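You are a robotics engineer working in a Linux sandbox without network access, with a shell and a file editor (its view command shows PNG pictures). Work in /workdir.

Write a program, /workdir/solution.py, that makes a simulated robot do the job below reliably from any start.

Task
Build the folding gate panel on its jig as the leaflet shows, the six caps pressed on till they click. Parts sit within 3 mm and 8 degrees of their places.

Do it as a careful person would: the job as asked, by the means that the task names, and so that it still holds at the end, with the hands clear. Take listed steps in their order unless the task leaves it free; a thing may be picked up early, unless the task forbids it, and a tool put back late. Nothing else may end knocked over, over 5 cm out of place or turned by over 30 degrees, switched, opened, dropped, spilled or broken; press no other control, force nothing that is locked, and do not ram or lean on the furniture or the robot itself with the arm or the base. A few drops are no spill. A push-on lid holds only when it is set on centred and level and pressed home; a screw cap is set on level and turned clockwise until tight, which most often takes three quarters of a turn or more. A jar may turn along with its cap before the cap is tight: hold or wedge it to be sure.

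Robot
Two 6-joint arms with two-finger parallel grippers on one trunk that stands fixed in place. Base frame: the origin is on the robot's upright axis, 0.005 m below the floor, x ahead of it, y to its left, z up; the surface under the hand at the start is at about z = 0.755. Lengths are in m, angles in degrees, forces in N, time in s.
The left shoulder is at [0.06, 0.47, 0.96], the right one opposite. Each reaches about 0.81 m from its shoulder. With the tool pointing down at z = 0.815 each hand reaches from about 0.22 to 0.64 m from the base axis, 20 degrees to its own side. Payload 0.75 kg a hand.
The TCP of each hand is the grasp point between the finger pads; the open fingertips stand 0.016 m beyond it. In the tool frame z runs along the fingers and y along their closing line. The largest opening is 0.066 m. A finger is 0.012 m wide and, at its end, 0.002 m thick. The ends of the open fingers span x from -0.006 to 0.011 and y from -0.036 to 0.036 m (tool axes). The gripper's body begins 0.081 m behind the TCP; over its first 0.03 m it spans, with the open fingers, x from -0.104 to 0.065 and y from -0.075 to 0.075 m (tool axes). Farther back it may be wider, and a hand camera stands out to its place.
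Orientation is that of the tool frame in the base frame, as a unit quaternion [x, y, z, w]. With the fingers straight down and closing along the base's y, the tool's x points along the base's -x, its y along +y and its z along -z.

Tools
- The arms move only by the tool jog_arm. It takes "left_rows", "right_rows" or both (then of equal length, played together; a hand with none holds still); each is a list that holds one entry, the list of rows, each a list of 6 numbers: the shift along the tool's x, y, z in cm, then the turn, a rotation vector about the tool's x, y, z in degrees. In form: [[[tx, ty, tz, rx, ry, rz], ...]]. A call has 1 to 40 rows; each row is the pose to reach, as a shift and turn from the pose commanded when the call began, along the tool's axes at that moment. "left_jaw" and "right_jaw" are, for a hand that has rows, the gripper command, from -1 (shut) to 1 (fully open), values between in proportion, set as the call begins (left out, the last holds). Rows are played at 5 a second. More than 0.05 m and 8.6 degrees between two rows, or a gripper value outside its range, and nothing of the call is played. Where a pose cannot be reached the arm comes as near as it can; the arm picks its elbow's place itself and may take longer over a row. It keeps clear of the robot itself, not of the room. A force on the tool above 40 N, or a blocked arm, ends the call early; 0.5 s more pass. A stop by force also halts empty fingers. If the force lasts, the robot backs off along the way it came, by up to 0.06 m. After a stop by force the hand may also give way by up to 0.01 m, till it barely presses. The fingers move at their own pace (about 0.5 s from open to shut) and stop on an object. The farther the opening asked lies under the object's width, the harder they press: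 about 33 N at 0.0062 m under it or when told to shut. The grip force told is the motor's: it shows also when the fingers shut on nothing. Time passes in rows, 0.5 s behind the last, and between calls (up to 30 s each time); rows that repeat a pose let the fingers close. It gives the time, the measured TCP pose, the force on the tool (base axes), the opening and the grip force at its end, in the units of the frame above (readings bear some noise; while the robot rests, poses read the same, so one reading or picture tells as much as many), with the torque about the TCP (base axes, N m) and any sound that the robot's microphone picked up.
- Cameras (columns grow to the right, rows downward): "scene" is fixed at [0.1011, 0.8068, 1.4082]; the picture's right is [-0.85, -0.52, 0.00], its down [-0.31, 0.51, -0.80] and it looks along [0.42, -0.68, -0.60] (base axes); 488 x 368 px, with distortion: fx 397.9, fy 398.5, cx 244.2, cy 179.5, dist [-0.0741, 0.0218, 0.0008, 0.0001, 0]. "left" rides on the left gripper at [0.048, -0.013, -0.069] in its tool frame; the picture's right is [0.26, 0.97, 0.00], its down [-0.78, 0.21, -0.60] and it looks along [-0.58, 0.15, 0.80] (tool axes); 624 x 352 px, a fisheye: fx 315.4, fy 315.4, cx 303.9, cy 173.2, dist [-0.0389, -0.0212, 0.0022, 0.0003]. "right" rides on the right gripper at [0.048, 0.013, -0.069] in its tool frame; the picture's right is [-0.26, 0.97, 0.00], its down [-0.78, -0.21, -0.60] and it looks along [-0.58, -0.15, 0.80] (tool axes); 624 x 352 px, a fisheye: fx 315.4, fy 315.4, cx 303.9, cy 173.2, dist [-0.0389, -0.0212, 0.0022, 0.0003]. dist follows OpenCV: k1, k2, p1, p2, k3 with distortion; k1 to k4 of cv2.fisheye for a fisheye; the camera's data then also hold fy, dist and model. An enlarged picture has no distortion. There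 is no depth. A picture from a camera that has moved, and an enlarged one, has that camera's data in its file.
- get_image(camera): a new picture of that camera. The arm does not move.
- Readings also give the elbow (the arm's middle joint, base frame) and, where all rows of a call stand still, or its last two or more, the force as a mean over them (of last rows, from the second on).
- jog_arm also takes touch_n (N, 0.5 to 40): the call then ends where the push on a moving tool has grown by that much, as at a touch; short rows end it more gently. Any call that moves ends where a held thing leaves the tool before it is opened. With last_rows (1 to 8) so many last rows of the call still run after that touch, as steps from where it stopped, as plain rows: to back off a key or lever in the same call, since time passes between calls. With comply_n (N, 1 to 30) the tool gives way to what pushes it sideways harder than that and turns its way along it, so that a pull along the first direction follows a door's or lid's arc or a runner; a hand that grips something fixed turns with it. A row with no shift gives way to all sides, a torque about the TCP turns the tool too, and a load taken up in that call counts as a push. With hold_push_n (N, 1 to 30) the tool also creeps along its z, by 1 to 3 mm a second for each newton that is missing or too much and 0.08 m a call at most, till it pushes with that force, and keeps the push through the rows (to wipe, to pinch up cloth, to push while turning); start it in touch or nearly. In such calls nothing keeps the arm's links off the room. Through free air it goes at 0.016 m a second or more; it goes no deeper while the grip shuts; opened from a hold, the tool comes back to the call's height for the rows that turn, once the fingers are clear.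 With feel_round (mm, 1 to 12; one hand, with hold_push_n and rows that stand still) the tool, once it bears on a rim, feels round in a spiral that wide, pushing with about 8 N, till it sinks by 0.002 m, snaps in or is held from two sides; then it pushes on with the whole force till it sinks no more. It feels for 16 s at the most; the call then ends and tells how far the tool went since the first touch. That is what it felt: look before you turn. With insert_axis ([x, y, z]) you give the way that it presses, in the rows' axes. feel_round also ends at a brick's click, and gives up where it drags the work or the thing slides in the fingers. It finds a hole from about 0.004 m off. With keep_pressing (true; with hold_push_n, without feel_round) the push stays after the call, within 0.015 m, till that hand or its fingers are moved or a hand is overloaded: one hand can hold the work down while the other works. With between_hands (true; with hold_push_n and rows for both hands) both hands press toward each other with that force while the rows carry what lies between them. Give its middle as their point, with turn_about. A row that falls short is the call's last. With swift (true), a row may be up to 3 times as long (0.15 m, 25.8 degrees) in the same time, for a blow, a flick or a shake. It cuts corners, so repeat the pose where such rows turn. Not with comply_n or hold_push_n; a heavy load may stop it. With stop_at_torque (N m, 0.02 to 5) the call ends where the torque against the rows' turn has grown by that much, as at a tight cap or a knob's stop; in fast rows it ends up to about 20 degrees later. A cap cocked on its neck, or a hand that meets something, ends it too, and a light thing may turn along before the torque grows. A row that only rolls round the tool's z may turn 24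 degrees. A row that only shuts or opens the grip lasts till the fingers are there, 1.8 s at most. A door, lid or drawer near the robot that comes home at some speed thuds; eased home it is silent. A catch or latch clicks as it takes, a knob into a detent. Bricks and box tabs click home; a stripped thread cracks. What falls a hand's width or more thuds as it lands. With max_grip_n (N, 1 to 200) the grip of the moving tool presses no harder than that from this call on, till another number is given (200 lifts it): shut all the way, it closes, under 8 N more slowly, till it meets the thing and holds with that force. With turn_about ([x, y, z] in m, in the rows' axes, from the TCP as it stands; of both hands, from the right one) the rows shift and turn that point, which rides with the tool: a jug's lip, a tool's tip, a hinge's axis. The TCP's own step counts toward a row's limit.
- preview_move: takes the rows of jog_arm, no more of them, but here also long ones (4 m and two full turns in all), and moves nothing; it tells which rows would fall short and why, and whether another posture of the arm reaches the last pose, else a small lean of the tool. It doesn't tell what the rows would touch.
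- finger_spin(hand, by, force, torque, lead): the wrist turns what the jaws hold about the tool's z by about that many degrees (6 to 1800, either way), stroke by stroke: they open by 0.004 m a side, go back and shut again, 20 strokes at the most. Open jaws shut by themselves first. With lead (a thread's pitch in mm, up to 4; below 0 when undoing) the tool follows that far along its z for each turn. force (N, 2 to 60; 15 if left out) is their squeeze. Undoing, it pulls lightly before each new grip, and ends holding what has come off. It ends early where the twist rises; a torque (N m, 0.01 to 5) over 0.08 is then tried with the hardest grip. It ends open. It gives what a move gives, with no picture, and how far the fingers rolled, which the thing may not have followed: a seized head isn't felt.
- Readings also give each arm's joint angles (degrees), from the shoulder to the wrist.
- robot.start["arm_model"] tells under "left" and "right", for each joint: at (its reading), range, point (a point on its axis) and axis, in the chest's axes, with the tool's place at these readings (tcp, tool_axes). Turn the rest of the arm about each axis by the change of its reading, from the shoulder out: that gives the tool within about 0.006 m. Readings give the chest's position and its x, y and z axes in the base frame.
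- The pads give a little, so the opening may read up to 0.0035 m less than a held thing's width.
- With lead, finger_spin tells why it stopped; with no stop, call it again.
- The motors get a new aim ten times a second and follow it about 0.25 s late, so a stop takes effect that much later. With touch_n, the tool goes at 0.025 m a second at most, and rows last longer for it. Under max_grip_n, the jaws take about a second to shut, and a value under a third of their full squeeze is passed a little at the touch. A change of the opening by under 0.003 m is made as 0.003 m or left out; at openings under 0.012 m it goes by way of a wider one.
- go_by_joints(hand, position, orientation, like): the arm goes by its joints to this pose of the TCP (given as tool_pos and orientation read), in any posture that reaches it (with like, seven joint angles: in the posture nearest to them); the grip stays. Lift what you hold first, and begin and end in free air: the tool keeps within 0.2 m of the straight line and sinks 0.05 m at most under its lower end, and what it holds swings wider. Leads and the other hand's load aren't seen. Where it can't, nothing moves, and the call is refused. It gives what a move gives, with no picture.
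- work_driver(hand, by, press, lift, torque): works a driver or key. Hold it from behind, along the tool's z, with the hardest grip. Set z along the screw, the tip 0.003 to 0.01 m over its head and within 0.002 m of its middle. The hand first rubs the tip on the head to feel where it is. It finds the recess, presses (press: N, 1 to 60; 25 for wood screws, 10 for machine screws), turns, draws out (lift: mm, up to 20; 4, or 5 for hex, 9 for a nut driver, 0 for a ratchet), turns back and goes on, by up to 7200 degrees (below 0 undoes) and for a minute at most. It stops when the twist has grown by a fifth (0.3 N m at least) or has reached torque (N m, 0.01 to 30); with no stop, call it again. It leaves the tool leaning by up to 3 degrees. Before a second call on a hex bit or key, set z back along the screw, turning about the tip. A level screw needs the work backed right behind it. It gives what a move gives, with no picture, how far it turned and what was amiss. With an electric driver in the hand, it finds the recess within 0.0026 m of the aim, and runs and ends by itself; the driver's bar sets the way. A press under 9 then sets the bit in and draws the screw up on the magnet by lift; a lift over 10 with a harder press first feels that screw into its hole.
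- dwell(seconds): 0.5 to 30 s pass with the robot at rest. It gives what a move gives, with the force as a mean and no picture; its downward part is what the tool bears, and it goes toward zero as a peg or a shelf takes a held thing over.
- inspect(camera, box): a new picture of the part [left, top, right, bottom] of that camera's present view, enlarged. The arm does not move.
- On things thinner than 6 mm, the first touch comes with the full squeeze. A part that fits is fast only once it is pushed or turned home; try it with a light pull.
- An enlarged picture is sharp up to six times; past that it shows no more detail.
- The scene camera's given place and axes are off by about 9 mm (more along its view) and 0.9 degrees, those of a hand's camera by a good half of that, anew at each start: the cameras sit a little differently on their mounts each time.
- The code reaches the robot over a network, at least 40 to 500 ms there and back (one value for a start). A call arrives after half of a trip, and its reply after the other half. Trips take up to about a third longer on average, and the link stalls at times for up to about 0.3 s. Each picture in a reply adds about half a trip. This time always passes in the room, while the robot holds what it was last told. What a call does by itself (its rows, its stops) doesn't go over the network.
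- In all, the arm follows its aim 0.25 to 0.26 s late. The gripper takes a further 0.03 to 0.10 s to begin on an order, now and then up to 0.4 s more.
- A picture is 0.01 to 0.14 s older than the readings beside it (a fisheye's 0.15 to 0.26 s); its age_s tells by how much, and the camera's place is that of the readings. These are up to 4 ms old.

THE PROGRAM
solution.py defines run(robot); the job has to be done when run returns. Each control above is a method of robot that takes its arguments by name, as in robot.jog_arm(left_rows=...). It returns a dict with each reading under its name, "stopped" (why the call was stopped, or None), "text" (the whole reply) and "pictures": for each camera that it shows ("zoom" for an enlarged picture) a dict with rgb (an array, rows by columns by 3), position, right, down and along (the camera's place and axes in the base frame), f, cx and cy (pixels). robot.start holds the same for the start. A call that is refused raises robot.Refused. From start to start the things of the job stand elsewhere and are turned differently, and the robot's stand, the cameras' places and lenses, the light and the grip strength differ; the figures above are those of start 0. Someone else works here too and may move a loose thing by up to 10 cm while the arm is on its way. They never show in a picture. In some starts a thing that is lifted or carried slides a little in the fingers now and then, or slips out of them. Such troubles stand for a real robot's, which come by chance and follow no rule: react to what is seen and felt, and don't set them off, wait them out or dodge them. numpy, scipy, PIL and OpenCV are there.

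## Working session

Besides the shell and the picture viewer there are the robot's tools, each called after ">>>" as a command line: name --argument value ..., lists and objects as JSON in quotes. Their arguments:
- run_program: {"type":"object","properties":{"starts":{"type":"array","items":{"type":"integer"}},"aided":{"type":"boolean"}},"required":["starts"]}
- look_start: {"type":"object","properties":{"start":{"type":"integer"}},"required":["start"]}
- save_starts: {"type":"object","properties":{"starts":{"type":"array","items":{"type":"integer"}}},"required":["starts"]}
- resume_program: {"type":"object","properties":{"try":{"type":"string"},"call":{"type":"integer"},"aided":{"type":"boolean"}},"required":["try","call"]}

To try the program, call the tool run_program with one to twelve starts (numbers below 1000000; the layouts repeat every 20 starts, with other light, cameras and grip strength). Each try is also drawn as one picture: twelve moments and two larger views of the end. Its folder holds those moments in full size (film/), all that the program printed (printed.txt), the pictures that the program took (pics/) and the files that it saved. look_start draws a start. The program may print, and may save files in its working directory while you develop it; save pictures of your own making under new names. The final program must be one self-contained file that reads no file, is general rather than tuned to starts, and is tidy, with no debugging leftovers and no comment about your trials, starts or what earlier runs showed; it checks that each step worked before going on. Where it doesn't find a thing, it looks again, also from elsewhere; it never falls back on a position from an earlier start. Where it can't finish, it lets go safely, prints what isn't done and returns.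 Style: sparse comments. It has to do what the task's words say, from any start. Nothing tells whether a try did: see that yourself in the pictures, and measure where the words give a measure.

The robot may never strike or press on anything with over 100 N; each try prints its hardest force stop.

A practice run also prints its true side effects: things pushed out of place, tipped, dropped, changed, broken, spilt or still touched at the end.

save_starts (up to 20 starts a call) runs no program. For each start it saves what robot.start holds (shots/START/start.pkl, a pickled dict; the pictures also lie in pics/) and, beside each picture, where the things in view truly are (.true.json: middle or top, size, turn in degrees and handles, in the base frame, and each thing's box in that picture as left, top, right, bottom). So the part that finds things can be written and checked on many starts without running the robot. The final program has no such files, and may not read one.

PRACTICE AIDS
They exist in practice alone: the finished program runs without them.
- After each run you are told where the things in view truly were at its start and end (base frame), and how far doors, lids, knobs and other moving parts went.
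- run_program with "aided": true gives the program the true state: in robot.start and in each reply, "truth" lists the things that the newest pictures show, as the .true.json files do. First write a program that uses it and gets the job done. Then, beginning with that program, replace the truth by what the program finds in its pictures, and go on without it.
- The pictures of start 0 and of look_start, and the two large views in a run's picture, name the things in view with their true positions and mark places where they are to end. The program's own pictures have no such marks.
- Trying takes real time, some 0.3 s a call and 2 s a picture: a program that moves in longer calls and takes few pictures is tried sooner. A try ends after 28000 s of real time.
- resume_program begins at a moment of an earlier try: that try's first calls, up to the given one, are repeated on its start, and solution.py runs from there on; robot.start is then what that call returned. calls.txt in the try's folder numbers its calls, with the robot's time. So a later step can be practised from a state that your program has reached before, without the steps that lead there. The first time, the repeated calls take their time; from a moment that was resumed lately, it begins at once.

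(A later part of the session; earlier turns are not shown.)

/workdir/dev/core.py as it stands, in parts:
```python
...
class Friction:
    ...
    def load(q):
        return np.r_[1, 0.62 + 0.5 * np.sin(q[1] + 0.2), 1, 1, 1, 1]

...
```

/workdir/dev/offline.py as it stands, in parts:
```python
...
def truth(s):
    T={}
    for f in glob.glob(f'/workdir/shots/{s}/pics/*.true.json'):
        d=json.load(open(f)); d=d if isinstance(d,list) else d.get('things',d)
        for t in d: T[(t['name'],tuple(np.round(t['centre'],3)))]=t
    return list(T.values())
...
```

```bash
cd /workdir && cat src/f_task.py
```

```text
# ---------------------------------------------------------------- the job

# Aims toward the shoulder and across. A part that bears on a pin drifts outward, so they begin on the near side.
SEARCH = np.array([[0.4, 0], [0.9, 0], [0.4, 1.1], [0.4, -1.1], [-0.7, 0], [1.8, 0], [0.4, 0]])
HANDY, FAR = 660.0, 705.0


class Slot:
    """A place in the panel: a nest for a post, or the pins (post, end) that a part goes on."""

    def __init__(self, kind, height, *pins):
        self.kind, self.height, self.pins = kind, height, pins
        self.mouth = NEST_TOP - DECK if kind == 'post' else PIN_TOP - height
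        self.part, self.done, self.heard, self.failures = None, False, False, 0

    def fill(self, part, clicked=False):
        self.part, part.slot, self.done = part, self, self.kind != 'cap' or clicked


def leaflet():
    lower, upper = POST_TOP, POST_TOP + LAYER
    return [[Slot('post', 0.0, (post, 0)) for post in (-1, 1, 0)],
            [Slot('spacer', lower, pin) for pin in ((-1, 1), (1, -1))],
            [Slot('riveted slat', lower, (post, -1), (post + 1, 1)) for post in (-1, 0)],
            [Slot('plain slat', upper, (post, 1), (post + 1, -1)) for post in (-1, 0)],
            [Slot('spacer', upper, pin) for pin in ((-1, -1), (1, 1))],
            [Slot('cap', upper + LAYER, pin) for pin in itertools.product((-1, 0, 1), (-1, 1))]]


def key_points(kind):
    return np.array([[0, -HOLE_Y, 0], [0, HOLE_Y, 0]] if is_bar(kind) else [[0.0, 0, 0]])


def perches(kind, mouth):
    """The ways in which a bar may lie at its seat without being in it."""
    pitches = spin('x', np.array([-mouth, mouth]) / (2 * HOLE_Y))
    return [*raised(pitches, mouth / 2), shift(z=mouth), *on_its_side(kind)]


class Job(Bench):
    def __init__(self, robot):
        super().__init__(robot)
        self.steps, self.drags = leaflet(), []

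    def post(self, number):
        return next(slot.part for slot in self.steps[0] if slot.pins[0][0] == number)

    def pin(self, post, end):
        """The foot of the post under a pin."""
        feet = apply(self.post(post).pose, [[0, -PIN_Y, 0], [0, PIN_Y, 0]])
        return max(feet, key=lambda foot: end * foot @ self.jig.pose[:3, 1])

    def guides(self, slot):
        return [self.post(post) for post, end in slot.pins if end]

    def seat(self, slot):
        if slot.kind == 'post':
            return self.jig.pose @ shift(PITCH * slot.pins[0][0], 0, DECK)
        pins = np.array([self.pin(*pin) for pin in slot.pins])
        along = pins[-1] - pins[0]
        return level(*pins.mean(0)[:2], TABLE_Z + DECK + slot.height, np.arctan2(-along[0], along[1]))

    def find(self, arm, part, doubt):
        before = part.pose
        if not self.follow(arm, part, doubt):
            self.lose(part)
            raise Trouble(f'the {part.kind} is not where it should be')
        if norm(untwist(inv(before) @ part.pose)[3:]) > 20 * DEG:
            raise Trouble(f'the {part.kind} lies another way round')

    def lose(self, part):
        self.bodies.remove(part)
        if part.slot:
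            part.slot.part, part.slot.done = None, False
        self.leads.append(part.place[:2])

    def grasp(self, part, arm, grip):
        kind = part.kind
        for opening in (OPEN, AJAR):
            space = Space(self, part, opening)
            (cost,), (stance,), (lift,) = space.options(arm, part.pose, 'take', grip[None])
            if np.isfinite(cost):
                break
        where = inv(part.pose) @ raised(part.pose @ stance @ grip, lift)

        def goal(height):
            return raised(part.pose @ where, height)
        arm.jaw = 50.0
        self.travel(arm, self.above(arm, goal(0.0), 70))
        self.find(arm, part, 4)
        clear = apply(part.pose, part.solids[0].points)[:, 2].max() - apply(goal(0.0), space.hand)[:, 2].min() + 6
        arm.jaw = opening
        arm.glide(goal(clear), 12, poised=True)
        self.find(arm, part, 2)
        if part.kind != kind:
            raise Trouble('the slat is of the other sort')
        part.failures += 1
        for attempt in range(3):
            if attempt:
                arm.glide(raised(arm.pose(), clear), 6)
            arm.settle(goal(clear), TIPS, 2.5 if opening == OPEN and not attempt else 1.0, 4)
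            arm.glide(goal(2.5), 6, poised=True)
            arm.settle(goal(0.0), TIPS, 1.0, 0.8, tries=6)
            if lift > 3 and arm.push < 1.5:
                # A thin part that lies flat is best taken with the fingertips on its support.
                arm.nudge(arm.best_shift(goal(-1.2), TIPS, 1.0)[0], free=False)
            miss = arm.misses(goal(0.0), TIPS)[0]
            DEV.say('TAKE miss', miss, 'push', arm.push, 'lift', lift)  # DEV
            if norm(miss[:2]) < 2.8 and miss[2] < 2 + attempt:
                break
        else:
            raise Trouble(f'the fingers do not get round the {kind}')
        hold = inv(arm.pose()) @ part.pose @ stance
        arm.set_jaw(0.0, rows=2)
        if not (1.5 < arm.opening < 8 if by_the_pin(grip) else 10 < arm.opening < 19):
            self.lose(part)
            raise Trouble(f'the fingers missed the {kind}')
        if kind == 'post' and 10 < arm.opening < 14.2 and not part.toppled:
            self.let_go(arm)
            self.find(arm, part, 2)
            self.sort_post(arm, *arm.views(WIDE), part)
            raise Trouble('the post lies on its side')
        arm.held, arm.width, part.rides = part, arm.opening, True
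        arm.hold = shift(y=-apply(hold @ grip, TIPS[0])[1]) @ hold
        part.moves += 1

    def take(self, part, arm, grip):
        self.grasp(part, arm, grip)
        self.rise(arm, 40.0, 8)
        if not self.follow(arm, part, 2):
            raise Trouble(f'the {part.kind} is not to be made out in the fingers')
        part.failures -= 1

    def above(self, arm, tool, height):
        heights = np.arange(height, 25, -5.0)
        tools = raised(tool, heights)
        return tools[np.minimum(arm.room(tools), 0).argmax()]

    def put(self, arm, seat, mouth=0.0, guides=()):
        """Brings the held part to its seat, where the guides begin to lead it `mouth` mm higher up."""
        part = arm.held
        turns, extra = stances(part.kind)
        tools = seat() @ turns @ inv(arm.hold)
        cost, lifts = Space(self, part).rate(arm, tools, MOST_DROP[family(part.kind)] + 4, spare=2 * DEG)
        best = np.argmin(cost + extra + 0.1 * np.nan_to_num(abs(arm.joints(tools) - arm.q).max(1)))
        if not np.isfinite(cost[best]):
            raise Trouble(f'the {part.kind} cannot be set down as it is held')
        lowest = lifts[best] + SNAP * (part.kind == 'cap' and mouth > 0)
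        aside, depth = np.zeros(2), np.clip(mouth - lowest - 1, 5, 8)

        def goal(height):
            return shift(*aside, height) @ seat() @ turns[best] @ inv(arm.hold), apply(arm.hold, key_points(part.kind))

        def lower(*heights):
            for height in heights + heights[-1:]:
                if arm.push < (5 if part.kind == 'cap' and guides else 2) and arm.misses(*goal(height))[:, 2].min() > 1:
                    arm.nudge(arm.best_shift(*goal(height))[0], free=False)
                    DEV.say('  DOWN %.1f' % height, arm.misses(*goal(height)).ravel(), 'push', arm.push)  # DEV

        def entered():
            self.follow(arm, part, 1)
            DEV.say('SEEN', arm.misses(*goal(mouth)).ravel())  # DEV
            return arm.misses(*goal(mouth))[:, 2].max() < -0.45 * depth

        def slide_in():
            """Slides a post whose one end is in its nest toward that end."""
            nonlocal aside
            misses = arm.misses(*goal(0.0))
            low, high = np.argsort(misses[:, 2])
            if misses[high, 2] - misses[low, 2] < 2:
                return False
            toward = (low - high) * part.pose[:2, 1]
            aside = toward * np.clip((misses[low, :2] + aside) @ toward + 2.5, 1.0, 4.5)
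            tool, ends = goal(0.5)
            arm.nudge(arm.best_shift(tool, np.array([ends[high], ends.mean(0)]))[0], free=False)
            DEV.say('  SLIDE', aside, arm.misses(*goal(0.5)).ravel(), 'push', arm.push)  # DEV
            return True
        approach = goal(0.0)[0]
        ahead = approach[:2, 0] / norm(approach[:2, 0])
        if guides and not is_bar(part.kind) and approach[2, 0] > 0.2:
            approach = shift(*-22 * ahead) @ approach
        self.travel(arm, self.above(arm, approach, 60))
        for guide in guides:
            guide.loosen(3 if not guide.slot else 0.2 if is_bar(part.kind) else 0.6)
        self.follow(arm, part, 1.5)
        if self.jig.astray:
            raise Trouble('the jig is not where it should be')
        DEV.say('  guides', *[untwist(inv(self.jig.pose) @ g.pose)[:2] for g in guides])  # DEV
        arm.clicked = False
        aims = (SEARCH + [0.4 * (not is_bar(part.kind)), 0]) @ spin('z', np.pi + arm.q[0])[:2, :2].T
        for aside in aims - 0.9 * ahead * (part.kind == 'post'):
            top = max(mouth, lifts[best])
            arm.glide(goal(top + 7)[0], 12, poised=True)
            self.follow(arm, part, 1)
            arm.settle(*goal(top + 3), 0.7 if guides else 0.9 if mouth else 2.5)
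            DEV.say('SETTLED', arm.misses(*goal(top + 3)).ravel(), 'play %.2f' % (arm.play[0, 1] / DEG))  # DEV
            if not mouth:
                break
            if not is_bar(part.kind):
                lower(mouth + 0.5)
            lower(mouth - 1.8, mouth - depth)
            if arm.clicked or entered() or not guides and any(slide_in() and entered() for _ in range(3)):
                break
            arm.glide(raised(arm.pose(), 6.0), 6)
        else:
            raise Trouble(f'the {part.kind} does not go on')
        lower(*np.arange(lowest - 0.5, max(mouth - depth - 2, lowest), 6)[::-1])

    def lay(self, arm, pose):
        """Lays the held part down, to be taken again."""
        part = arm.held
        self.put(arm, lambda: pose)
        self.let_go(arm)
        part.pose = pose @ inv(LEANING) if 0.7 < pose[2, 2] < 0.99 else pose
        self.find(arm, part, 2)

    def in_place(self, arm, slot, part, strict=False):
        """Whether a look shows a part at its seat. If not, the part is left where it seemed to be."""
        part.pose = seat = raised(self.seat(slot), SNAP * (part.kind == 'cap' and not slot.done))
        for body in (part, *self.guides(slot)):
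            body.loosen(0.6)
        views = arm.views(WIDE, NARROW)
        seen = self.look(arm, 4, views) and max(part.match, self.coloured(arm, views[1], part)) > 0.55
        off = apply(inv(seat) @ part.pose, key_points(part.kind)) - key_points(part.kind)
        DEV.say('PUT %.2f %.2f/%.0f col %.2f' % (part.match, part.detail, part.edges, self.coloured(arm, views[1], part)), off[:, :2].ravel())  # DEV
        if is_bar(part.kind) and min(part.match, part.detail) < 0.7:
            trials = [Body(part.kind, seat @ pose).loosen(2) for pose in perches(part.kind, slot.mouth)]
            wrong = self.try_out(arm, views, trials, 6, part, lambda body: -0.04 if strict else 0.05)
            if wrong:
                part.pose, part.match = wrong.pose, wrong.match
            if wrong or part.detail < 0.25:
                return False
        return seen and abs(off).max() < 3.5

    def confirm(self, arm, slot, part):
        """Makes sure, if need be from elsewhere, that a part sits where it should."""
        for turn in (None, 0.0, 0.8):
            if turn is not None:
                self.hover(arm, self.seat(slot)[:3, 3], 200, turn)
            if self.in_place(arm, slot, part, strict=not turn):
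                return
        if part.slot or part.match < 0.5:
            self.lose(part)
        raise Trouble(f'the {part.kind} does not lie as it should')

    def let_go(self, arm, opening=OPEN):
        if arm.held:
            arm.held.pose, arm.held.rides = arm.pose() @ arm.hold, False
        arm.held = None
        arm.set_jaw(opening, rows=2)
        self.rise(arm, 45.0, 8)
        arm.set_jaw(50.0)

    def fell_into_place(self, slot, part):
        """Whether a loose spacer or cap sits on the very pin that it is wanted on."""
        before, arm = part.pose, self.nearest_arm(part.place)
        if is_bar(part.kind) or part.toppled or norm((part.place - self.seat(slot)[:3, 3])[:2]) > 8:
            return False
        self.ready(arm)
        self.hover(arm, part.place, 200)
        if self.in_place(arm, slot, part):
            return True
        part.pose = before
        return False

    def check_beneath(self, arm, slot):
        """Makes sure that a spacer is still there before it is covered."""
        for below in itertools.chain(*self.steps):
            if below.kind == 'spacer' and below.pins[0] in slot.pins and below.height + LAYER == slot.height:
                self.hover(arm, below.part.place, 200, -0.4)
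                self.confirm(arm, below, below.part)

    def bring_in_reach(self, kind):
        """Fetches a part from farther off than the arms reach. Tells whether it could try."""
        far = sorted((p for p in self.spare(kind) if self.way_in(p.place)[1] > FAR and not p.toppled),
                     key=lambda p: self.way_in(p.place)[1])
        if far and kind == 'post':
            self.rake(far[0])
            return True
        self.daring = 2 * DEG
        return any(self.draw_nearer(board, part.place) for part in far[-1:] for board in self.all('jig', 'tray')
                   if board.bears(part))

    def carry(self, slot):
        """Brings one part to a slot, or a stage nearer to it. One that lies in the way there comes first."""
        spares, seat = self.spare(slot.kind), self.seat(slot)
        spares = [part for part in spares if norm(part.place - seat[:3, 3]) < 25] or spares
        if self.fell_into_place(slot, spares[0]):
            return slot.fill(spares[0])
        try:
            part, arm, grip, rest = plan(self, spares, seat)
        except NoWay:
            if self.bring_in_reach(slot.kind):
                return
            for part in spares:
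                self.lose(part)
            raise
        if arm.seen_at is None:
            return self.ready(arm)
        if part.toppled and by_the_pin(grip):
            return self.roll_up(part, arm, grip)
        if rest is None:
            self.check_beneath(arm, slot)
        self.take(part, arm, grip)
        if rest is not None:
            return self.lay(arm, rest)
        clicked = False
        for _ in range(3):
            self.put(arm, lambda: self.seat(slot), slot.mouth, self.guides(slot))
            if slot.kind != 'cap':
                break
            clicked, sank = arm.press(arm.hold[:3, 3], 31, 4.5)
            # A cap that binds is set on anew. One that slides up between the fingers is left to the fingertips.
            if arm.clicked or sank > 3.3:
                break
        self.let_go(arm)
        slot.heard = arm.clicked
        if clicked:
            part.pose = self.seat(slot)
        else:
            self.confirm(arm, slot, part)
        slot.fill(part, clicked)
        DEV.say('DONE', slot.kind, slot.pins)  # DEV

    def roll_up(self, post, arm, grip):
        """Tips a fallen post on to its foot by a pin. It is not lifted, since it would swing round that pin."""
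        self.grasp(post, arm, grip)
        for pose in rolled(arm.pose() @ arm.hold, np.array([20, 45, 65]) * DEG):
            arm.glide(raised(pose @ inv(arm.hold), 2.0), 6)
        self.let_go(arm)
        self.lose(post)

    def way_in(self, place):
        """The direction from a place to the nearest shoulder, and how far off that is."""
        way = (SHOULDER[self.nearest_arm(place).hand] - place) * [1, 1, 0]
        return way / norm(way), norm(way)

    def rake(self, post):
        """Draws a post nearer that lies out of reach, with the hole of a slat slipped over its pin."""
        pin = min(([0, y, PIN_TOP - 10] for y in (-PIN_Y, PIN_Y)), key=lambda p: self.way_in(apply(post.pose, p))[1])
        inward, distance = self.way_in(apply(post.pose, pin))
        pull, slats = shift(*inward * np.clip(distance - HANDY, 50, 150)), self.spare('slat')
        if not slats:
            raise Trouble('no slat is at hand to reach the post with')

        def seat(yaw):
            return level(*apply(post.pose, pin), yaw) @ shift(y=HOLE_Y)
        planner = Planner(self, slats[0])
        yaw = min(np.arctan2(-inward[0], inward[1]) + np.arange(-60, 61, 5) * DEG,
                  key=lambda yaw: (planner.costs(seat(yaw), 'fit') + planner.costs(pull @ seat(yaw), 'lay')).min())
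        slat, arm, grip, rest = plan(self, slats, seat(yaw))
        home = slat.pose
        self.take(slat, arm, grip)
        if rest is None:
            self.put(arm, lambda: seat(yaw), 10.0, [post])
            post.pose = pull @ post.pose
            self.lose(post)
            arm.glide(pull @ arm.pose(), 6)
            self.rise(arm, 40.0, 8)
        self.lay(arm, home if rest is None else rest)

    def drag(self, arm, board, where, moved):
        """Slides a board, and all that lies on it, over the table."""
        opening, width, within = (GAPING, 29, 12) if board is self.jig else (OPEN, 11, 5)
        arm.jaw = 50.0
        self.travel(arm, self.above(arm, board.pose @ where, 60))
        if not self.look_over(arm, arm.views(WIDE, NARROW)) or board.astray:
            raise Trouble(f'the {board.kind} is not where it should be')
        arm.jaw = opening
        for goal in raised(board.pose @ where, np.array([opening - 12, 0.0])):
            arm.glide(raised(goal, 2.0), 8, poised=True)
            arm.settle(goal, TIPS, 1.5)
        arm.set_jaw(0.0, rows=2)
        hold = inv(board.pose) @ arm.pose()
        goal = board.pose @ moved @ hold
        try:
            if abs(arm.opening - width) > 3:
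                raise Trouble(f'the fingers got no hold on the {board.kind}')
            arm.glide(goal, 5)
            for _ in range(3):
                DEV.say('  DRAG', arm.misses(goal, TIPS)[0], arm.opening)  # DEV
                if norm(arm.misses(goal, TIPS)[:, :2]) > within:
                    arm.nudge(arm.best_shift(goal, TIPS)[0], free=False)
            arm.glide(arm.pose())
        finally:
            pose = arm.pose() @ inv(hold)
            moved = level(*pose[:2, 3], TABLE_Z, yaw_of(pose)) @ inv(board.pose)
            for body in [body for body in self.bodies if board.bears(body)]:
                body.pose = moved @ body.pose
            self.let_go(arm, opening)
            self.inspect(board.place[:2])

    def move_board(self, board, place, shortfall):
        """Moves a board a little for the sake of the work at a place. Tells whether it did."""
        if any(home.kind == board.kind and norm(home.place - board.place) > 80 for _, _, home in self.drags):
            return False
        arm = self.nearest_arm(place)
        self.ready(arm)
        handle, moved, where = plan_drag(self, arm, board, small_moves(self, board, shortfall))
        self.drags.append((arm, handle, Body(board.kind, board.pose)))
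        self.drag(arm, board, where, moved)
        return True

    def draw_nearer(self, board, place):
        def shortfall(pose):
            return self.way_in(apply(pose @ inv(board.pose), place))[1] - FAR + 15
        return self.way_in(place)[1] > FAR and self.move_board(board, place, shortfall)

    def make_room(self, kind):
        """Moves a board away from a part that has fallen down beside it. Tells whether it did."""
        for board, part in itertools.product(self.all('tray') + [self.jig], self.spare(kind)):
            if -6 < board.beyond(part.place) < 22 and part.place[2] < TABLE_Z + DECK + 2:
                self.lose(part)
                return self.move_board(board, part.place, lambda pose: 45 - Body(board.kind, pose).beyond(part.place))
        return False

    def put_boards_back(self):
        while self.drags:
            arm, handle, home = drag = self.drags.pop()
            for board in self.all(home.kind):
                back = untwist(inv(board.pose) @ motion(board, home) @ board.pose)
                if norm(back[:3]) > 12 and norm(back[3:]) < 45 * DEG:
                    moves = [(handle, raised(twist(share * back), 3.0), 60 * (1 - share)) for share in (1, 0.7, 0.4)]
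                    _, moved, where = plan_drag(self, arm, board, moves)
                    self.drags.append(drag)
                    self.drag(arm, board, where, moved)
                    self.drags.pop()

    def press_home(self, slot):
        """Presses on a cap with the shut fingertips till it clicks."""
        cap = slot.part
        arm, where, point = plan_press(self, cap)

        def goal(height):
            return raised(cap.pose @ where, height), point[None]
        arm.jaw = 50.0
        self.travel(arm, self.above(arm, goal(0.0)[0], 30))
        if not self.in_place(arm, slot, cap):
            return self.confirm(arm, slot, cap)
        arm.jaw = 0.0
        arm.glide(goal(6.0)[0], 6, poised=True)
        arm.settle(*goal(4.0), 1.3, 2.0)
        arm.clicked = slot.heard
        for height in (0.0, -2.5):
            if arm.push < 1.5:
                arm.nudge(arm.best_shift(*goal(height))[0], free=False)
                DEV.say('  DOWN %.1f' % height, arm.misses(*goal(0.0)).ravel(), 'push', arm.push)  # DEV
        heard = arm.clicked
        clicked, sank = arm.press(point, 37.5 if slot.failures < 2 else 48, 7)
        # A click that came without a push counts once the cap has borne a whole push in silence.
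        if clicked or heard and sank < 5:
            slot.done, cap.pose = True, level(*cap.place[:2], self.seat(slot)[2, 3])
        slot.heard = arm.clicked
        self.rise(arm, 45.0, 12)
        arm.jaw = 50.0
        if not slot.done:
            raise Trouble('the cap did not click')

    def lay_down(self, arm):
        """Gets rid of a part after a mishap: at a free place, or else on what lies under it."""
        part = arm.held
        part.failures += 1
        space = Space(self, part)
        try:
            self.rise(arm)
            tools = stances(part.kind)[0] @ inv(arm.hold)
            attitudes = headings(part.kind) @ LEANING if part.kind == 'spacer' else on_its_side(part.kind)
            poses = [pose @ attitude for pose in rests(self, part) for attitude in (np.eye(4), *attitudes)]
            rest = min(poses, default=part.pose, key=lambda pose: space.rate(arm, pose @ tools, 4)[0].min()
                       + norm(pose[:3, 3] - part.place) / 200 + RELAY * (pose[2, 2] < 0.99))
            self.lay(arm, rest)
        finally:
            if arm.holding:
                points = apply(arm.pose(), np.r_[space.hand, apply(arm.hold, part.solids[0].points)])
                arm.glide(raised(arm.pose(), 1 + (space.relief.under(points) - points[:, 2]).max()), 8)
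                self.let_go(arm)
                self.lose(part)

    def empty_hands(self):
        for arm in self.arms:
            part = arm.held
            if arm.holding:
                self.lay_down(arm)
            elif arm.jaw < 50:
                if part:
                    part.pose = arm.pose() @ arm.hold
                    self.lose(part)
                self.let_go(arm)

    def next_slot(self, step):
        """Caps go on the loose spacers first, and far places come while there is room to lay parts down on the way."""
        tray = next(self.all(tray)[0] for tray in TRAYS if step[0].kind in STOCK[tray])
        shoulder = SHOULDER[self.nearest_arm(tray.place).hand]
        loose = [slot.pins for slot in self.steps[-2]]
        return max([slot for slot in step if not slot.done],
                   key=lambda slot: (-(slot.failures // 3), bool(slot.part), slot.pins in loose,
                                     norm(self.seat(slot)[:3, 3] - shoulder)))

    def work_on(self, step):
        self.empty_hands()
        if not any(slot.part and not slot.done for slot in step):
            self.survey(step[0].kind)
        DEV.checkpoint(self)  # DEV
        slot = self.next_slot(step)
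        try:
            if slot.failures % 3 == 2 and (self.make_room(slot.kind)
                                           or self.draw_nearer(self.jig, self.seat(slot)[:3, 3])):
                slot.failures += 1
            elif slot.part:
                self.press_home(slot)
            else:
                self.carry(slot)
        except Trouble:
            slot.failures += 1
            raise

    def build(self):
        """Always works on the first step of the leaflet that is not done."""
        tries, last = [10 + 5 * len(step) for step in self.steps], None
        while to_do := [k for k, step in enumerate(self.steps) if not all(slot.done for slot in step)]:
            step = self.steps[to_do[0]]
            if not tries[to_do[0]]:
                raise Trouble(f'a {step[0].kind} could not be fitted')
            tries[to_do[0]] -= 1
            try:
                self.work_on(step)
            except Trouble as trouble:
                if str(trouble) != last:
                    print(f'Trying again: {trouble}.')
                last = str(trouble)
                DEV.say('TROUBLE', trouble)  # DEV
                self.mishaps += [arm.pose() for arm in self.arms if arm not in self.parked]

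    def withdraw(self):
        parking = [lambda arm=arm: self.park(arm) for arm in self.arms]
        for step in [self.empty_hands, self.put_boards_back] * 4 + [self.empty_hands] + parking:
            try:
                step()
            except Trouble as trouble:
                print(f'While withdrawing: {trouble}.')


def run(robot):
    job = Job(robot)
    try:
        job.build()
    except Trouble as trouble:
        print(f'Giving up: {trouble}.')
    job.withdraw()
    left = [slot.kind for slot in itertools.chain(*job.steps) if not slot.done]
    print('Not fitted: ' + ', '.join(f'{left.count(kind)} x {kind}' for kind in PARTS if kind in left)
          if left else 'The panel is built and all six caps have clicked.')
```

```bash
cd /workdir && cat src/e_plan.py
```

```text
# ---------------------------------------------------------------- planning

AJAR, OPEN, GAPING = 22.0, 28.0, 44.0
RELAY = 3.0
TILTS = np.array([-45, -35, -20, -10, 0, 10, 20, 27, 35, 40, 45]) * DEG
# The fingers' lowest corner over the foot of a part: as liked, and at most.
DEPTH = {'post': (3.0, 7.0), 'slat': (-4.0, 0.8), 'spacer': (-3.0, 0.8), 'cap': (3.0, 6.0)}
MOST_DROP = {'post': 2.0, 'slat': 5.0, 'spacer': 7.0, 'cap': 1.5}
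# A part that is let go leaning like this falls on to its foot.
LEANING = shift(z=3.0) @ spin('y', 20 * DEG)
ROLLS = {'post': (4, 9, 14, 20), 'slat': (3, 7)}


def wireframe(solid, count):
    return np.linspace(*solid.points[solid.edges[:, :2].T], count).reshape(-1, 3)


def hand_cloud(*openings):
    """Points on the hand. On its lower faces they are so close that no pin fits between them."""
    clouds = [wireframe(Solid(points, UNSEEN), 7) for points in PALM]
    sheets = [(np.reshape(PALM[2], (2, 4, 3)), 8, (11, 5))]
    for side, edge in itertools.product((-1, 1), (0, 1)):
        shut, wide = [np.reshape(finger_piece(FINGER, side, opening), (-1, 2, 2, 3)) for opening in openings]
        sheets.append(((shut[:, edge, 0], wide[:, edge, 1]), 5, (7, 6, 4)))
        clouds.append([shut[0, :, 0].mean(0), wide[0, :, 1].mean(0)])
    for borders, columns, rows in sheets:
        lines = np.linspace(*borders, columns)
        clouds += [np.linspace(lines[:, k], lines[:, k + 1], count).reshape(-1, 3) for k, count in enumerate(rows)]
    return np.unique(np.concatenate(clouds).round(1), axis=0)


HANDS = {AJAR: hand_cloud(17, AJAR), OPEN: hand_cloud(17, OPEN), GAPING: hand_cloud(34, GAPING)}


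def grips(kind):
    """Tool poses in the axes of a part, and their costs. Steep ones are for a part that lies on its side."""
    tools = tool_pose(0, 0, 0, 90 * DEG, TILTS)
    height = DEPTH[family(kind)][0] - apply(tools, [[FINGER[0, 1], 0, 16], [FINGER[0, 2], 0, 16]])[..., 2].min(-1)
    ahead = (3.1 - 5.5 * np.sin(2 * TILTS)) * np.cos(TILTS) + 16 * np.sin(TILTS)
    found = [(shift(0, offset - ahead, height) @ tools, (offset / 30) ** 2)
             for offset in (range(-60, 61, 12) if is_bar(kind) else [0])]
    pinch = shift(-3.1, 0, -13.3)
    if kind == 'cap':
        found += [(tool_pose(0, 0, z, 90 * DEG, TILTS + side * DEG) @ pinch, cost)
                  for side, z, cost in ((-90, 7, 0), (90, 7, 0), (-90, 10, 0.75), (90, 10, 0.75), (180, 7, 1))]
        found.append((shift(z=7.0) @ spin('x', np.array([-90, 90]) * DEG) @ pinch, 4))
    if kind == 'post':
        found += [(inv(side) @ poses, 4) for side in (on_its_side(kind)[0], on_its_side(kind)[0] @ spin('z', np.pi))
                  for poses, _ in found[2::3]]
        found += [(tool_pose(0, y, 23.5, 0, TILTS + side * DEG) @ pinch, 6)
                  for side in (-90, 0, 90) for y in (-PIN_Y, PIN_Y)]
    return np.concatenate([poses for poses, _ in found]), np.array([cost for poses, cost in found for _ in poses])


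def by_the_pin(grip):
    return abs(grip[..., 1, 1]) > 0.5


def rolled(pose, angle=65 * DEG):
    """A post that lies on its side, rolled back toward its foot."""
    side = np.sign(pose[2, 0])
    return pose @ shift(-7.9 * side) @ spin('y', side * angle) @ shift(7.9 * side)


def stances(kind):
    """The ways in which a part can be turned and still be the same, with their costs; a bar may also roll a little."""
    if is_bar(kind):
        rolls = np.multiply(ROLLS[family(kind)], DEG)
        yaw, roll = [g.ravel() for g in np.meshgrid([0, np.pi], np.r_[0, rolls, -rolls])]
        return spin('z', yaw) @ spin('y', roll), 6 * abs(roll) / rolls[-1]
    return spin('z', np.arange(0, 360, 10) * DEG), np.zeros(36)


class Space:
    """The room for the hand around a part."""

    def __init__(self, bench, part, opening=OPEN):
        self.bench, self.part, self.opening, self.hand = bench, part, opening, HANDS[opening]
        self.relief = Relief([b for b in bench.bodies if b is not part], 2 if opening == OPEN else 0)

    def rate(self, arm, tools, most_lift, sight=0.5, spare=0.0):
        """The cost of working at these tool poses, and how far each must be raised to clear what lies there."""
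        cost, lift = np.full(tools.shape[:-2], np.inf), np.zeros(tools.shape[:-2])
        near = (tools[..., 2, 2] < -0.6) & (abs(tools[..., 2, 1]) < 0.4)
        q = arm.joints(tools[near])
        room = np.minimum(joint_room(arm.hand, q), arm.room(raised(tools[near], 45.0)) + 3 * DEG)
        room += self.bench.daring + spare
        near[near], q, room = room > 0, q[room > 0] / DEG, room[room > 0]
        if near.any():
            points = apply(tools[near], self.hand)
            margin = np.clip(0.7 + 0.1 * (10 - self.hand[:, 2]), 0.7, 7 if self.opening == OPEN else 1)
            lift[near] = np.maximum(0, (self.relief.under(points) + margin - points[..., 2]).max(-1))
            aslant = abs(np.arcsin(tools[near][:, 2, 0]) - 30 * DEG) / (25 * DEG)
            cost[near] = (np.exp(-room / (3 * DEG)) + (np.maximum(0, -q[:, 2] - 25) / 20) ** 2
                          + np.maximum(0, -q[:, 2] - 51) + (np.maximum(0, 30 - q[:, 4]) / 12) ** 2
                          + 0.3 * intrusion(self.bench, points) + 0.1 * lift[near]
                          + sight * aslant ** 1.5 + 3 * abs(tools[near][:, 2, 1]))
            for failed in self.bench.mishaps:
                cost[near] += 3 * np.exp(-norm((tools[near] - failed)[:, :2] / [0.3, 0.3, 0.3, 25], axis=(1, 2)) ** 2)
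        cost[lift > most_lift] = np.inf
        return cost, lift

    def options(self, arm, pose, purpose, chosen):
        """For each grip, the cost, the stance and the lift of the best way to take, lay or fit the part at a pose."""
        kind = family(self.part.kind)
        turns, extra = stances(kind)
        most = np.ptp(DEPTH[kind]) if purpose == 'take' else MOST_DROP[kind]
        lying = abs(pose[2, 2]) < 0.7
        cost, lift = self.rate(arm, pose @ turns @ chosen[:, None], 0.5 if lying else most,
                               2.0 if purpose == 'fit' else 0.5)
        swings = (extra > 0) | (lying and purpose == 'lay')
        cost += np.where(by_the_pin(chosen)[:, None], np.where(swings, np.inf, 6.0 * (purpose == 'fit')), extra)
        best = np.arange(len(chosen)), cost.argmin(1)
        return cost[best], turns[best[1]], lift[best]


def rests(bench, part):
    """Poses on the jig and the trays where a part can lie level for a while, to be taken anew."""
    others = [b for b in bench.bodies if b is not part]
    exact, wide = Relief(others), Relief(others, 14 if is_bar(part.kind) else 18)
    half = part.solids[0].points[:, 1].max()
    line = np.linspace(-half, half, 57) if is_bar(part.kind) else np.zeros(1)
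    places = [(x, y, yaw * DEG) for x in np.linspace(-1, 1, 9) for y in np.linspace(-1, 1, 7)
              for yaw in np.arange(0, 180, 22.5 if is_bar(part.kind) else 180)]
    poses = []
    for board, (x, y, yaw) in itertools.product(bench.all('jig', 'tray'), places):
        pose = board.pose @ level(*(board.solids[0].points.max(0)[:2] - 25) * [x, y], 0, yaw)
        points = apply(pose, np.outer(line, [0, 1, 0]))
        top = wide.under(points).max()
        borne = line[exact.under(points) > top - 0.5]
        flat = top < TABLE_Z + DECK + 1
        if len(borne) and (flat or family(part.kind) == 'slat' and top < TABLE_Z + DECK + 23) and (
                not is_bar(part.kind) or borne.min() < -40 and borne.max() > 40):
            poses.append(raised(pose, top - TABLE_Z))
    return poses


class Planner:
    """Weighs the ways to bring a part to a goal, at once or by laying it down and taking it anew."""

    def __init__(self, bench, part):
        self.bench, self.part, (self.grips, self.dislike) = bench, part, grips(part.kind)
        self.space = Space(bench, part)
        self.take = self.costs(part.pose, 'take')
        if not np.isfinite(self.take.min()):
            self.take = self.costs(part.pose, 'take', Space(bench, part, AJAR))
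        self.take += part.failures + RELAY * (3 * part.toppled + 2 * (not bench.jig.bears(part)))

    def costs(self, pose, purpose, space=None):
        """By arm and grip."""
        return self.dislike / 2 + [(space or self.space).options(arm, pose, purpose, self.grips)[0]
                                   for arm in self.bench.arms]

    def best(self, last, stops):
        """The costs of the first carry, and its stop if any, given the costs of the last putting down."""
        total, rest = self.take + last, None
        for pose in stops:
            first = self.take + self.costs(pose, 'lay') + (1 + self.part.moves) * RELAY
            if first.min() + last.min() < total.min():
                both = first + (self.costs(pose, 'take') + last).min()
                if both.min() < total.min():
                    total, rest = both, pose
        return total, rest

    def stand_up(self):
        """The same for setting a part upright that lies on its side."""
        spots = rests(self.bench, self.part)
        spots = np.array(spots[::len(spots) // (60 if is_bar(self.part.kind) else 10) + 1] or [np.eye(4)])[:, None]
        as_it_lies = spots[:, 0] @ shift(z=self.part.solids[0].middle[2]) @ shift(*-self.part.middle) @ self.part.pose
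        upright = ([rolled(self.part.pose)] if self.part.kind == 'post' else
                   (spots @ headings(self.part.kind) @ LEANING).reshape(-1, 4, 4))
        last = np.array([self.costs(pose, 'lay') for pose in upright])
        total, rest = self.best(last.min(0), (spots @ on_its_side(self.part.kind)).reshape(-1, 4, 4))
        if not np.isfinite(total.min()):
            return min([(self.take + self.costs(pose, 'lay'), pose) for pose in as_it_lies], key=lambda t: t[0].min())
        return total, upright[last.reshape(len(last), -1)[:, total.argmin()].argmin()] if rest is None else rest


def plan(bench, parts, goal):
    """The next carry toward a goal: (part, arm, grip, where to lay it down on the way or None)."""
    planners = [Planner(bench, part) for part in parts]
    last = {planner: planner.costs(goal, 'fit') for planner in planners}
    planner = min(planners, key=lambda p: (p.take + last[p]).min())
    total, rest = planner.take + last[planner], None
    handiest = min(planners, key=lambda p: p.take.min() + p.part.moves)
    if total.min() > handiest.take.min() + last[handiest].min() + RELAY:
        relay = (handiest.stand_up() if handiest.part.toppled else
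                 handiest.best(last[handiest], rests(bench, handiest.part)))
        if relay[0].min() < total.min():
            planner, (total, rest) = handiest, relay
    if not np.isfinite(total.min()):
        raise NoWay(f'no arm can bring a {planner.part.kind} to its place')
    arm, grip = np.unravel_index(total.argmin(), total.shape)
    DEV.say('PLAN', planner.part.kind, bench.arms[arm].hand, 'tilt %.0f off %.0f%s cost' % (np.arctan2(planner.grips[grip][2, 0], -planner.grips[grip][2, 2]) / DEG, apply(planner.grips[grip], TIPS[0])[1], 'pin' * bool(by_the_pin(planner.grips[grip]))), total.min(), '' if rest is None else 'rest %s' % untwist(inv(bench.jig.pose) @ rest)[[0, 1, 2, 5]])  # DEV
    return planner.part, bench.arms[arm], planner.grips[grip], rest


def plan_press(bench, cap):
    """The arm, the tool's pose in the cap's axes and the point of the fingertips with which to press on a cap."""
    tilt, heading = [g.ravel() for g in np.meshgrid(np.r_[TILTS[TILTS > 0], 50 * DEG], np.arange(0, 360, 10) * DEG)]
    point = np.array([FINGER[0, 1], 0, FINGER[0, 0]])
    poses = tool_pose(0, 0, CAP_TOP, heading, tilt) @ shift(*-point)
    space, costs = Space(bench, cap), []
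    for arm in bench.arms:
        q = np.nan_to_num(arm.joints(cap.pose @ poses))
        costs.append(space.rate(arm, cap.pose @ poses, 0.0, 0.0)[0] + abs(tilt - 20 * DEG) + abs(q[:, 3])
                     + 0.5 * abs(q - arm.q).max(1))
    if not np.isfinite(np.min(costs)):
        raise Trouble('no arm can press on the cap')
    arm, best = np.unravel_index(np.argmin(costs), np.shape(costs))
    DEV.say('PLAN press', bench.arms[arm].hand, 'tilt %.0f cost %.1f' % (tilt[best] / DEG, np.min(costs)))  # DEV
    return bench.arms[arm], poses[best], point


def handles(bench, board):
    """Where a board can be held: the jig by its nests, a tray by its rails or bare pegs."""
    if board is bench.jig:
        return [np.array([x, y, DECK]) for x in (-PITCH, 0, PITCH) for y in (-104, 104)]
    spots = [np.r_[solid.middle[:2] + [x, 0], TRAY] for solid in board.solids[1:]
             for x in (range(-60, 61, 20) if board.kind == 'slat tray' else [0])]
    return [place for place in spots if not bench.taken('spacer', board.pose @ shift(*place))]


def small_moves(bench, board, shortfall):
    """The small moves of a board that lessen the shortfall of its pose: (handle, motion in its axes, cost)."""
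    pulls, before = turned([(length, 0) for length in range(12, 90, 8)]), shortfall(board.pose)
    for handle, pull, swing in itertools.product(handles(bench, board), pulls, (1, 0.5, 0)):
        # Left to itself, a board trails behind its handle and turns as it does so.
        turn = np.cross(handle, pull)[2] / (handle @ handle + 100 ** 2)
        moved = level(*handle + pull, swing * turn) @ shift(*-handle)
        if norm(moved[:3, 3]) < 38 and abs(yaw_of(moved)) < 20 * DEG:
            after = shortfall(board.pose @ moved)
            if after < before - 10:
                yield handle, moved, max(after, 0) / 2 + norm(pull) / 50 + 60 * (1 - swing) * abs(turn)


def plan_drag(bench, arm, board, moves):
    """The best of some moves of a board that keep it off the others: (handle, motion, tool pose in its axes)."""
    space = Space(bench, None, GAPING if board is bench.jig else AJAR)
    others = Relief([other for other in bench.all('jig', 'tray') if other is not board], 4)
    rim = wireframe(board.solids[0], 25)
    turns = spin('z', np.multiply({'jig': (0, 180), 'slat tray': (90, 270)}.get(board.kind, range(0, 360, 10)), DEG))
    holds = (turns[:, None] @ raised(grips('cap')[0][:len(TILTS)], -1.0)).reshape(-1, 4, 4)
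    least, best = np.inf, None
    for handle, moved, extra in sorted(moves, key=lambda move: move[2]):
        if extra < least and others.under(apply(board.pose @ moved, rim)).max() == TABLE_Z:
            tools = shift(*handle) @ holds
            first, last = board.pose @ tools, board.pose @ moved @ tools
            cost = (extra + space.rate(arm, first, 0)[0] + space.rate(arm, last, 40)[0]
                    + 3 * np.nan_to_num(abs(arm.joints(first) - arm.joints(last)).max(1)))
            if cost.min() < least:
                least, best = cost.min(), (handle, moved, tools[cost.argmin()])
    if not best:
        raise NoWay(f'the {board.kind} cannot be moved')
    DEV.say('PLAN shift', board.kind, least, untwist(best[1])[[0, 1, 5]], 'by', best[0])  # DEV
    return best
```

```bash
cd /workdir && cat > /tmp/t2.py <<'E'
import json,glob,numpy as np,os
rows=[]
for d in sorted(glob.glob('shots/*'),key=lambda d:int(d.split('/')[1]) if d.split('/')[1].isdigit() else -1):
    jig=None
    for f in glob.glob(d+'/pics/*.true.json')+glob.glob(d+'/*.true.json'):
        t=json.load(open(f))
        t=t if isinstance(t,list) else t.get('things',t)
        for e in t:
            if 'jig' in e.get('name',''): jig=e
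    if jig:
        p=jig.get('middle') or jig.get('top')
        rows.append((int(d.split('/')[1]),p[0],p[1]))
    else: print('none',d)
r=np.array(rows); b=np.degrees(np.arctan2(r[:,2],r[:,1])); d=np.hypot(r[:,1],r[:,2])
print(len(r)); print(np.histogram(b,np.arange(-90,91,10)))
for i in np.argsort(b):
    if abs(b[i])>25: print(int(r[i,0]),r[i,1:],round(b[i]),round(d[i],2))
print(d.min(),d.max())
E
python /tmp/t2.py
```

```text
  File "/tmp/t2.py", line 12, in <module>
    rows.append((int(d.split('/')[1]),p[0],p[1]))
                                      ~^^^
TypeError: 'NoneType' object is not subscriptable
```

```bash
cd /workdir && cat dev/stands.py; f=$(ls shots/1/pics/*.true.json | head -1); head -c 700 $f
```

```text
import sys; sys.path.insert(0,'/workdir/dev')
from offline import *
import os,collections
G=collections.defaultdict(list)
def r(p): return round(min(norm((np.array(p)-SHOULDER[h])[:2]) for h in SIDE))
for s in sorted(int(os.path.basename(d)) for d in glob.glob('/workdir/shots/*') if os.path.basename(d).isdigit()):
    T=truth(s); j=[t for t in T if 'jig' in t['name']]
    if not j: print(s,'?'); continue
    j=j[0]; J=level(*np.multiply(j['centre'],1000),j['yaw']*DEG)
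    far=max(r(apply(J,[x,y,0])) for x in(-125,0,125) for y in(-85,85))
    f=lambda n:[r(np.multiply(t['centre'],1000)) for t in T if t['name'].endswith(n)] or [0]
    G[(s%20,round(J[0,3]/20),round(J[1,3]/20))].append((s,round(J[0,3]),round(J[1,3]),round(J[2,3]),far,max(f('post')),min(f('spacer')),max(f('spacer')),max(f('slat')),min(f('cap')),max(f('cap'))))
for k in sorted(G):
    v=G[k][0]
    if abs(v[2])>200 or v[4]>725: print(k[0],[x[0] for x in G[k]][:4],len(G[k]),'jig',*v[1:4],'pin',v[4],'post',v[5],'spacer',*v[6:8],'slat',v[8],'cap',*v[9:])
print(sum(map(len,G.values())),len(G))
{"time_s": 0.0, "things": [{"name": "gate jig", "centre": [0.451, -0.649, 0.758], "size": [0.3, 0.25, 0.021], "yaw": -146.0, "tilt": 0, "foot_top_z": [0.748, 0.769], "box": [-25, 102, -2, 149]}, {"name": "gate post", "centre": [0.732, -0.482, 0.774], "size": [0.016, 0.22, 0.031], "yaw": -133.0, "tilt": 0, "foot_top_z": [0.759, 0.79], "box": [9, 248, 22, 267]}, {"name": "gate post", "centre": [0.764, -0.447, 0.774], "size": [0.016, 0.22, 0.031], "yaw": -133.0, "tilt": 0, "foot_top_z": [0.759, 0.79], "box": [19, 245, 44, 283]}, {"name": "gate post", "centre": [0.797, -0.411, 0.774], "size": [0.016, 0.22, 0.031], "yaw": -133.0, "tilt": 0, "foot_top_z": [0.759, 0.79]}, {"name": "riveted slat", "
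```

```bash
cd /workdir && cat > /tmp/t2.py <<'E'
import sys; sys.path.insert(0,'/workdir/dev')
from offline import *
import os,collections
rows=[]
for s in sorted(int(os.path.basename(d)) for d in glob.glob('/workdir/shots/*') if os.path.basename(d).isdigit()):
    T=truth(s); j=[t for t in T if 'jig' in t['name']]
    if not j: print(s,'?'); continue
    c=np.multiply(j[0]['centre'],1000)
    sl=[np.multiply(t['centre'],1000) for t in T if 'slat' in t['name']]
    po=[np.multiply(t['centre'],1000) for t in T if 'post' in t['name']]
    rows.append((s,*c[:2],*(np.mean(sl,0)[:2] if sl else (0,0)),*(np.mean(po,0)[:2] if po else (0,0))))
r=np.array(rows); b=np.degrees(np.arctan2(r[:,2],r[:,1]))
print(np.histogram(b,np.arange(-90,91,10)))
seen=set()
for i in np.argsort(b):
    k=(round(r[i,1]/15),round(r[i,2]/15))
    if k not in seen: print(r[i].round().astype(int),round(b[i]))
    seen.add(k)
E
python /tmp/t2.py
```

```text
(array([ 0,  0,  0,  8, 14,  0,  3, 10, 48, 77,  0,  0,  0,  0,  0,  0,  0,  0]), array([-90, -80, -70, -60, -50, -40, -30, -20, -10,   0,  10,  20,  30,  40,  50,  60,  70,  80,  90]))
[5012  458 -756  286 -942  702 -544] -59
[ 442  461 -717  235 -894  740 -507] -57
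[  24  449 -693  252 -855  770 -527] -57
[5010  504 -777  312 -968  753 -510] -57
[5001  450 -649  273 -870  764 -447] -55
[ 333  578 -688  396 -888  787 -411] -50
[ 454  541 -628  314 -791  761 -363] -49
[ 323  628 -703  442 -898  843 -420] -48
[ 377  620 -692  408 -858  857 -455] -48
[  29  568 -631  360 -803  789 -355] -48
[ 380  586 -637  442 -874  846 -377] -47
[5006  611 -652  450 -851  862 -365] -47
[  25  602 -580  420 -778  846 -334] -44
[ 359  641 -563  452 -756  836 -294] -41
[5004  396 -210  372 -464  506  135] -28
[   4  495 -225  471 -479  605  119] -24
[ 304  454 -168  429 -422  563  177] -20
[ 362  437 -125  402 -410  485  221] -16
[  44  412 -111  388 -364  521  234] -15
[ 414  474  -94  429 -370  443  250] -11
[  42  493  -83  458 -368  542  263] -10
[ 417  476  -80  443 -348  476  255] -10
[  52  469  -76  478 -330  491  247] -9
[ 335  416  -41  427 -296  462  331] -6
[   9  448  -36  422 -306  409  315] -5
[  35  516  -39  527 -294  562  333] -4
[5017  428  -27  396 -296  429  307] -4
[ 301  482  -29  513 -304  561  336] -3
[  38  463  -25  459 -296  454  348] -3
[  43  433   -3  440 -273  385  349] 0
[ 306  482    1  508 -254  457  381] 0
[  28  412    3  406 -267  339  367] 0
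[   3  533    7  540 -263  485  359] 1
[5008  512    8  506 -262  439  372] 1
[ 307  482   13  513 -256  381  353] 2
[5013  431   19  443 -252  383  362] 3
[ 439  453   21  456 -249  401  349] 3
[ 331  486   23  523 -244  399  336] 3
[  10  440   24  440 -246  426  389] 3
[ 413  530   30  542 -240  482  374] 3
[ 310  539   31  538 -239  526  396] 3
[  16  453   30  475 -240  374  368] 4
[ 440  397   41  462 -228  396  409] 6
[   6  523   59  550 -196  498  439] 6
[ 400  495   57  561 -212  495  425] 7
[   7  423   53  454 -216  322  393] 7
[ 391  525   83  562 -185  438  395] 9
```

```bash
cd /workdir && for r in 044_start30004 044_start30017; do grep -h "STOPPED" $r 2>/dev/null runs/$r/dev.txt | cut -c1-260; done; grep -l "STOPPED" runs/03[3-9]*/dev.txt runs/04*/dev.txt | while read f; do echo $f; grep STOPPED $f | cut -c1-170 | uniq -f2 | head -5; done
```

```text
[9 18s] STOPPED stopped in row 12 (right hand): the arm was blocked (upper arm on something outside); the commanded pose is now the measured one
[72 170s] STOPPED stopped in row 8 (right hand): the held thing left the tool; the commanded pose is now the measured one
[848 1508s] STOPPED stopped in row 7 (right hand): the arm was blocked; the commanded pose is now the measured one
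[850 1512s] STOPPED stopped in row 6 (right hand): the arm was blocked (hand on something outside); the commanded pose is now the measured one
runs/033_start103/dev.txt
[246 498s] STOPPED stopped in row 6 (right hand): the held thing left the tool; the commanded pose is now the measured one
runs/033_start106/dev.txt
[34 88s] STOPPED stopped in row 6 (left hand): the held thing left the tool; the commanded pose is now the measured one
runs/033_start108/dev.txt
[39 106s] STOPPED stopped in row 25 (right hand): the held thing left the tool; the commanded pose is now the measured one
[320 622s] STOPPED stopped in row 7 (right hand): the held thing left the tool; the commanded pose is now the measured one
runs/033_start109/dev.txt
[276 505s] STOPPED stopped in row 6 (right hand): the held thing left the tool; the commanded pose is now the measured one
runs/035_start20000/dev.txt
[98 154s] STOPPED stopped in row 4 (left hand): the held thing left the tool; the commanded pose is now the measured one
runs/035_start20001/dev.txt
[124 183s] STOPPED stopped in row 7 (right hand): the held thing left the tool; the commanded pose is now the measured one
runs/035_start20002/dev.txt
[42 94s] STOPPED stopped in row 6 (left hand): the held thing left the tool; the commanded pose is now the measured one
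[226 446s] STOPPED stopped in row 4 (left hand): the held thing left the tool; the commanded pose is now the measured one
runs/035_start20006/dev.txt
[66 152s] STOPPED stopped in row 7 (right hand): the held thing left the tool; the commanded pose is now the measured one
[390 764s] STOPPED stopped in row 11 (right hand): the held thing left the tool; the commanded pose is now the measured one
runs/035_start20007/dev.txt
[36 68s] STOPPED stopped in row 11 (right hand): the held thing left the tool; the commanded pose is now the measured one
runs/035_start20009/dev.txt
[136 263s] STOPPED stopped in row 7 (left hand): the held thing left the tool; the commanded pose is now the measured one
runs/035_start20014/dev.txt
[117 243s] STOPPED stopped in row 8 (left hand): the held thing left the tool; the commanded pose is now the measured one
runs/035_start20019/dev.txt
[142 315s] STOPPED stopped in row 6 (left hand): the held thing left the tool; the commanded pose is now the measured one
runs/040_start20007/dev.txt
[351 631s] STOPPED stopped in row 5 (right hand): the held thing left the tool; the commanded pose is now the measured one
[955 1659s] STOPPED stopped in row 11 (right hand): the force on the tool passed its limit at 44 N (the readings are from after the stop); the commanded pose is now the m
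runs/040_start323/dev.txt
[335 723s] STOPPED stopped in row 5 (right hand): the held thing left the tool; the commanded pose is now the measured one
[920 1905s] STOPPED stopped in row 4 (right hand): the held thing left the tool; the commanded pose is now the measured one
runs/040_start5006/dev.txt
[476 854s] STOPPED stopped in row 6 (right hand): the held thing left the tool; the commanded pose is now the measured one
runs/041_start14/dev.txt
[435 884s] STOPPED stopped in row 7 (right hand): the held thing left the tool; the commanded pose is now the measured one
runs/041_start16/dev.txt
[102 208s] STOPPED stopped in row 7 (left hand): the held thing left the tool; the commanded pose is now the measured one
runs/041_start20007/dev.txt
[159 307s] STOPPED stopped in row 28 (right hand): the held thing left the tool; the commanded pose is now the measured one
runs/041_start5001/dev.txt
[109 186s] STOPPED stopped in row 4 (right hand): the held thing left the tool; the commanded pose is now the measured one
runs/041_start5004/dev.txt
[201 308s] STOPPED stopped in row 9 (right hand): the held thing left the tool; the commanded pose is now the measured one
runs/044_start30003/dev.txt
[31 84s] STOPPED stopped in row 10 (left hand): the held thing left the tool; the commanded pose is now the measured one
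[124 278s] STOPPED stopped in row 3 (left hand): the held thing left the tool; the commanded pose is now the measured one
runs/044_start30004/dev.txt
[9 18s] STOPPED stopped in row 12 (right hand): the arm was blocked (upper arm on something outside); the commanded pose is now the measured one
runs/044_start30015/dev.txt
[13 21s] STOPPED stopped in row 9 (right hand): the force on the tool passed its limit at 40 N (the readings are from after the stop); the commanded pose is now the me
runs/044_start30017/dev.txt
[72 170s] STOPPED stopped in row 8 (right hand): the held thing left the tool; the commanded pose is now the measured one
[848 1508s] STOPPED stopped in row 7 (right hand): the arm was blocked; the commanded pose is now the measured one
[850 1512s] STOPPED stopped in row 6 (right hand): the arm was blocked (hand on something outside); the commanded pose is now the measured one
```

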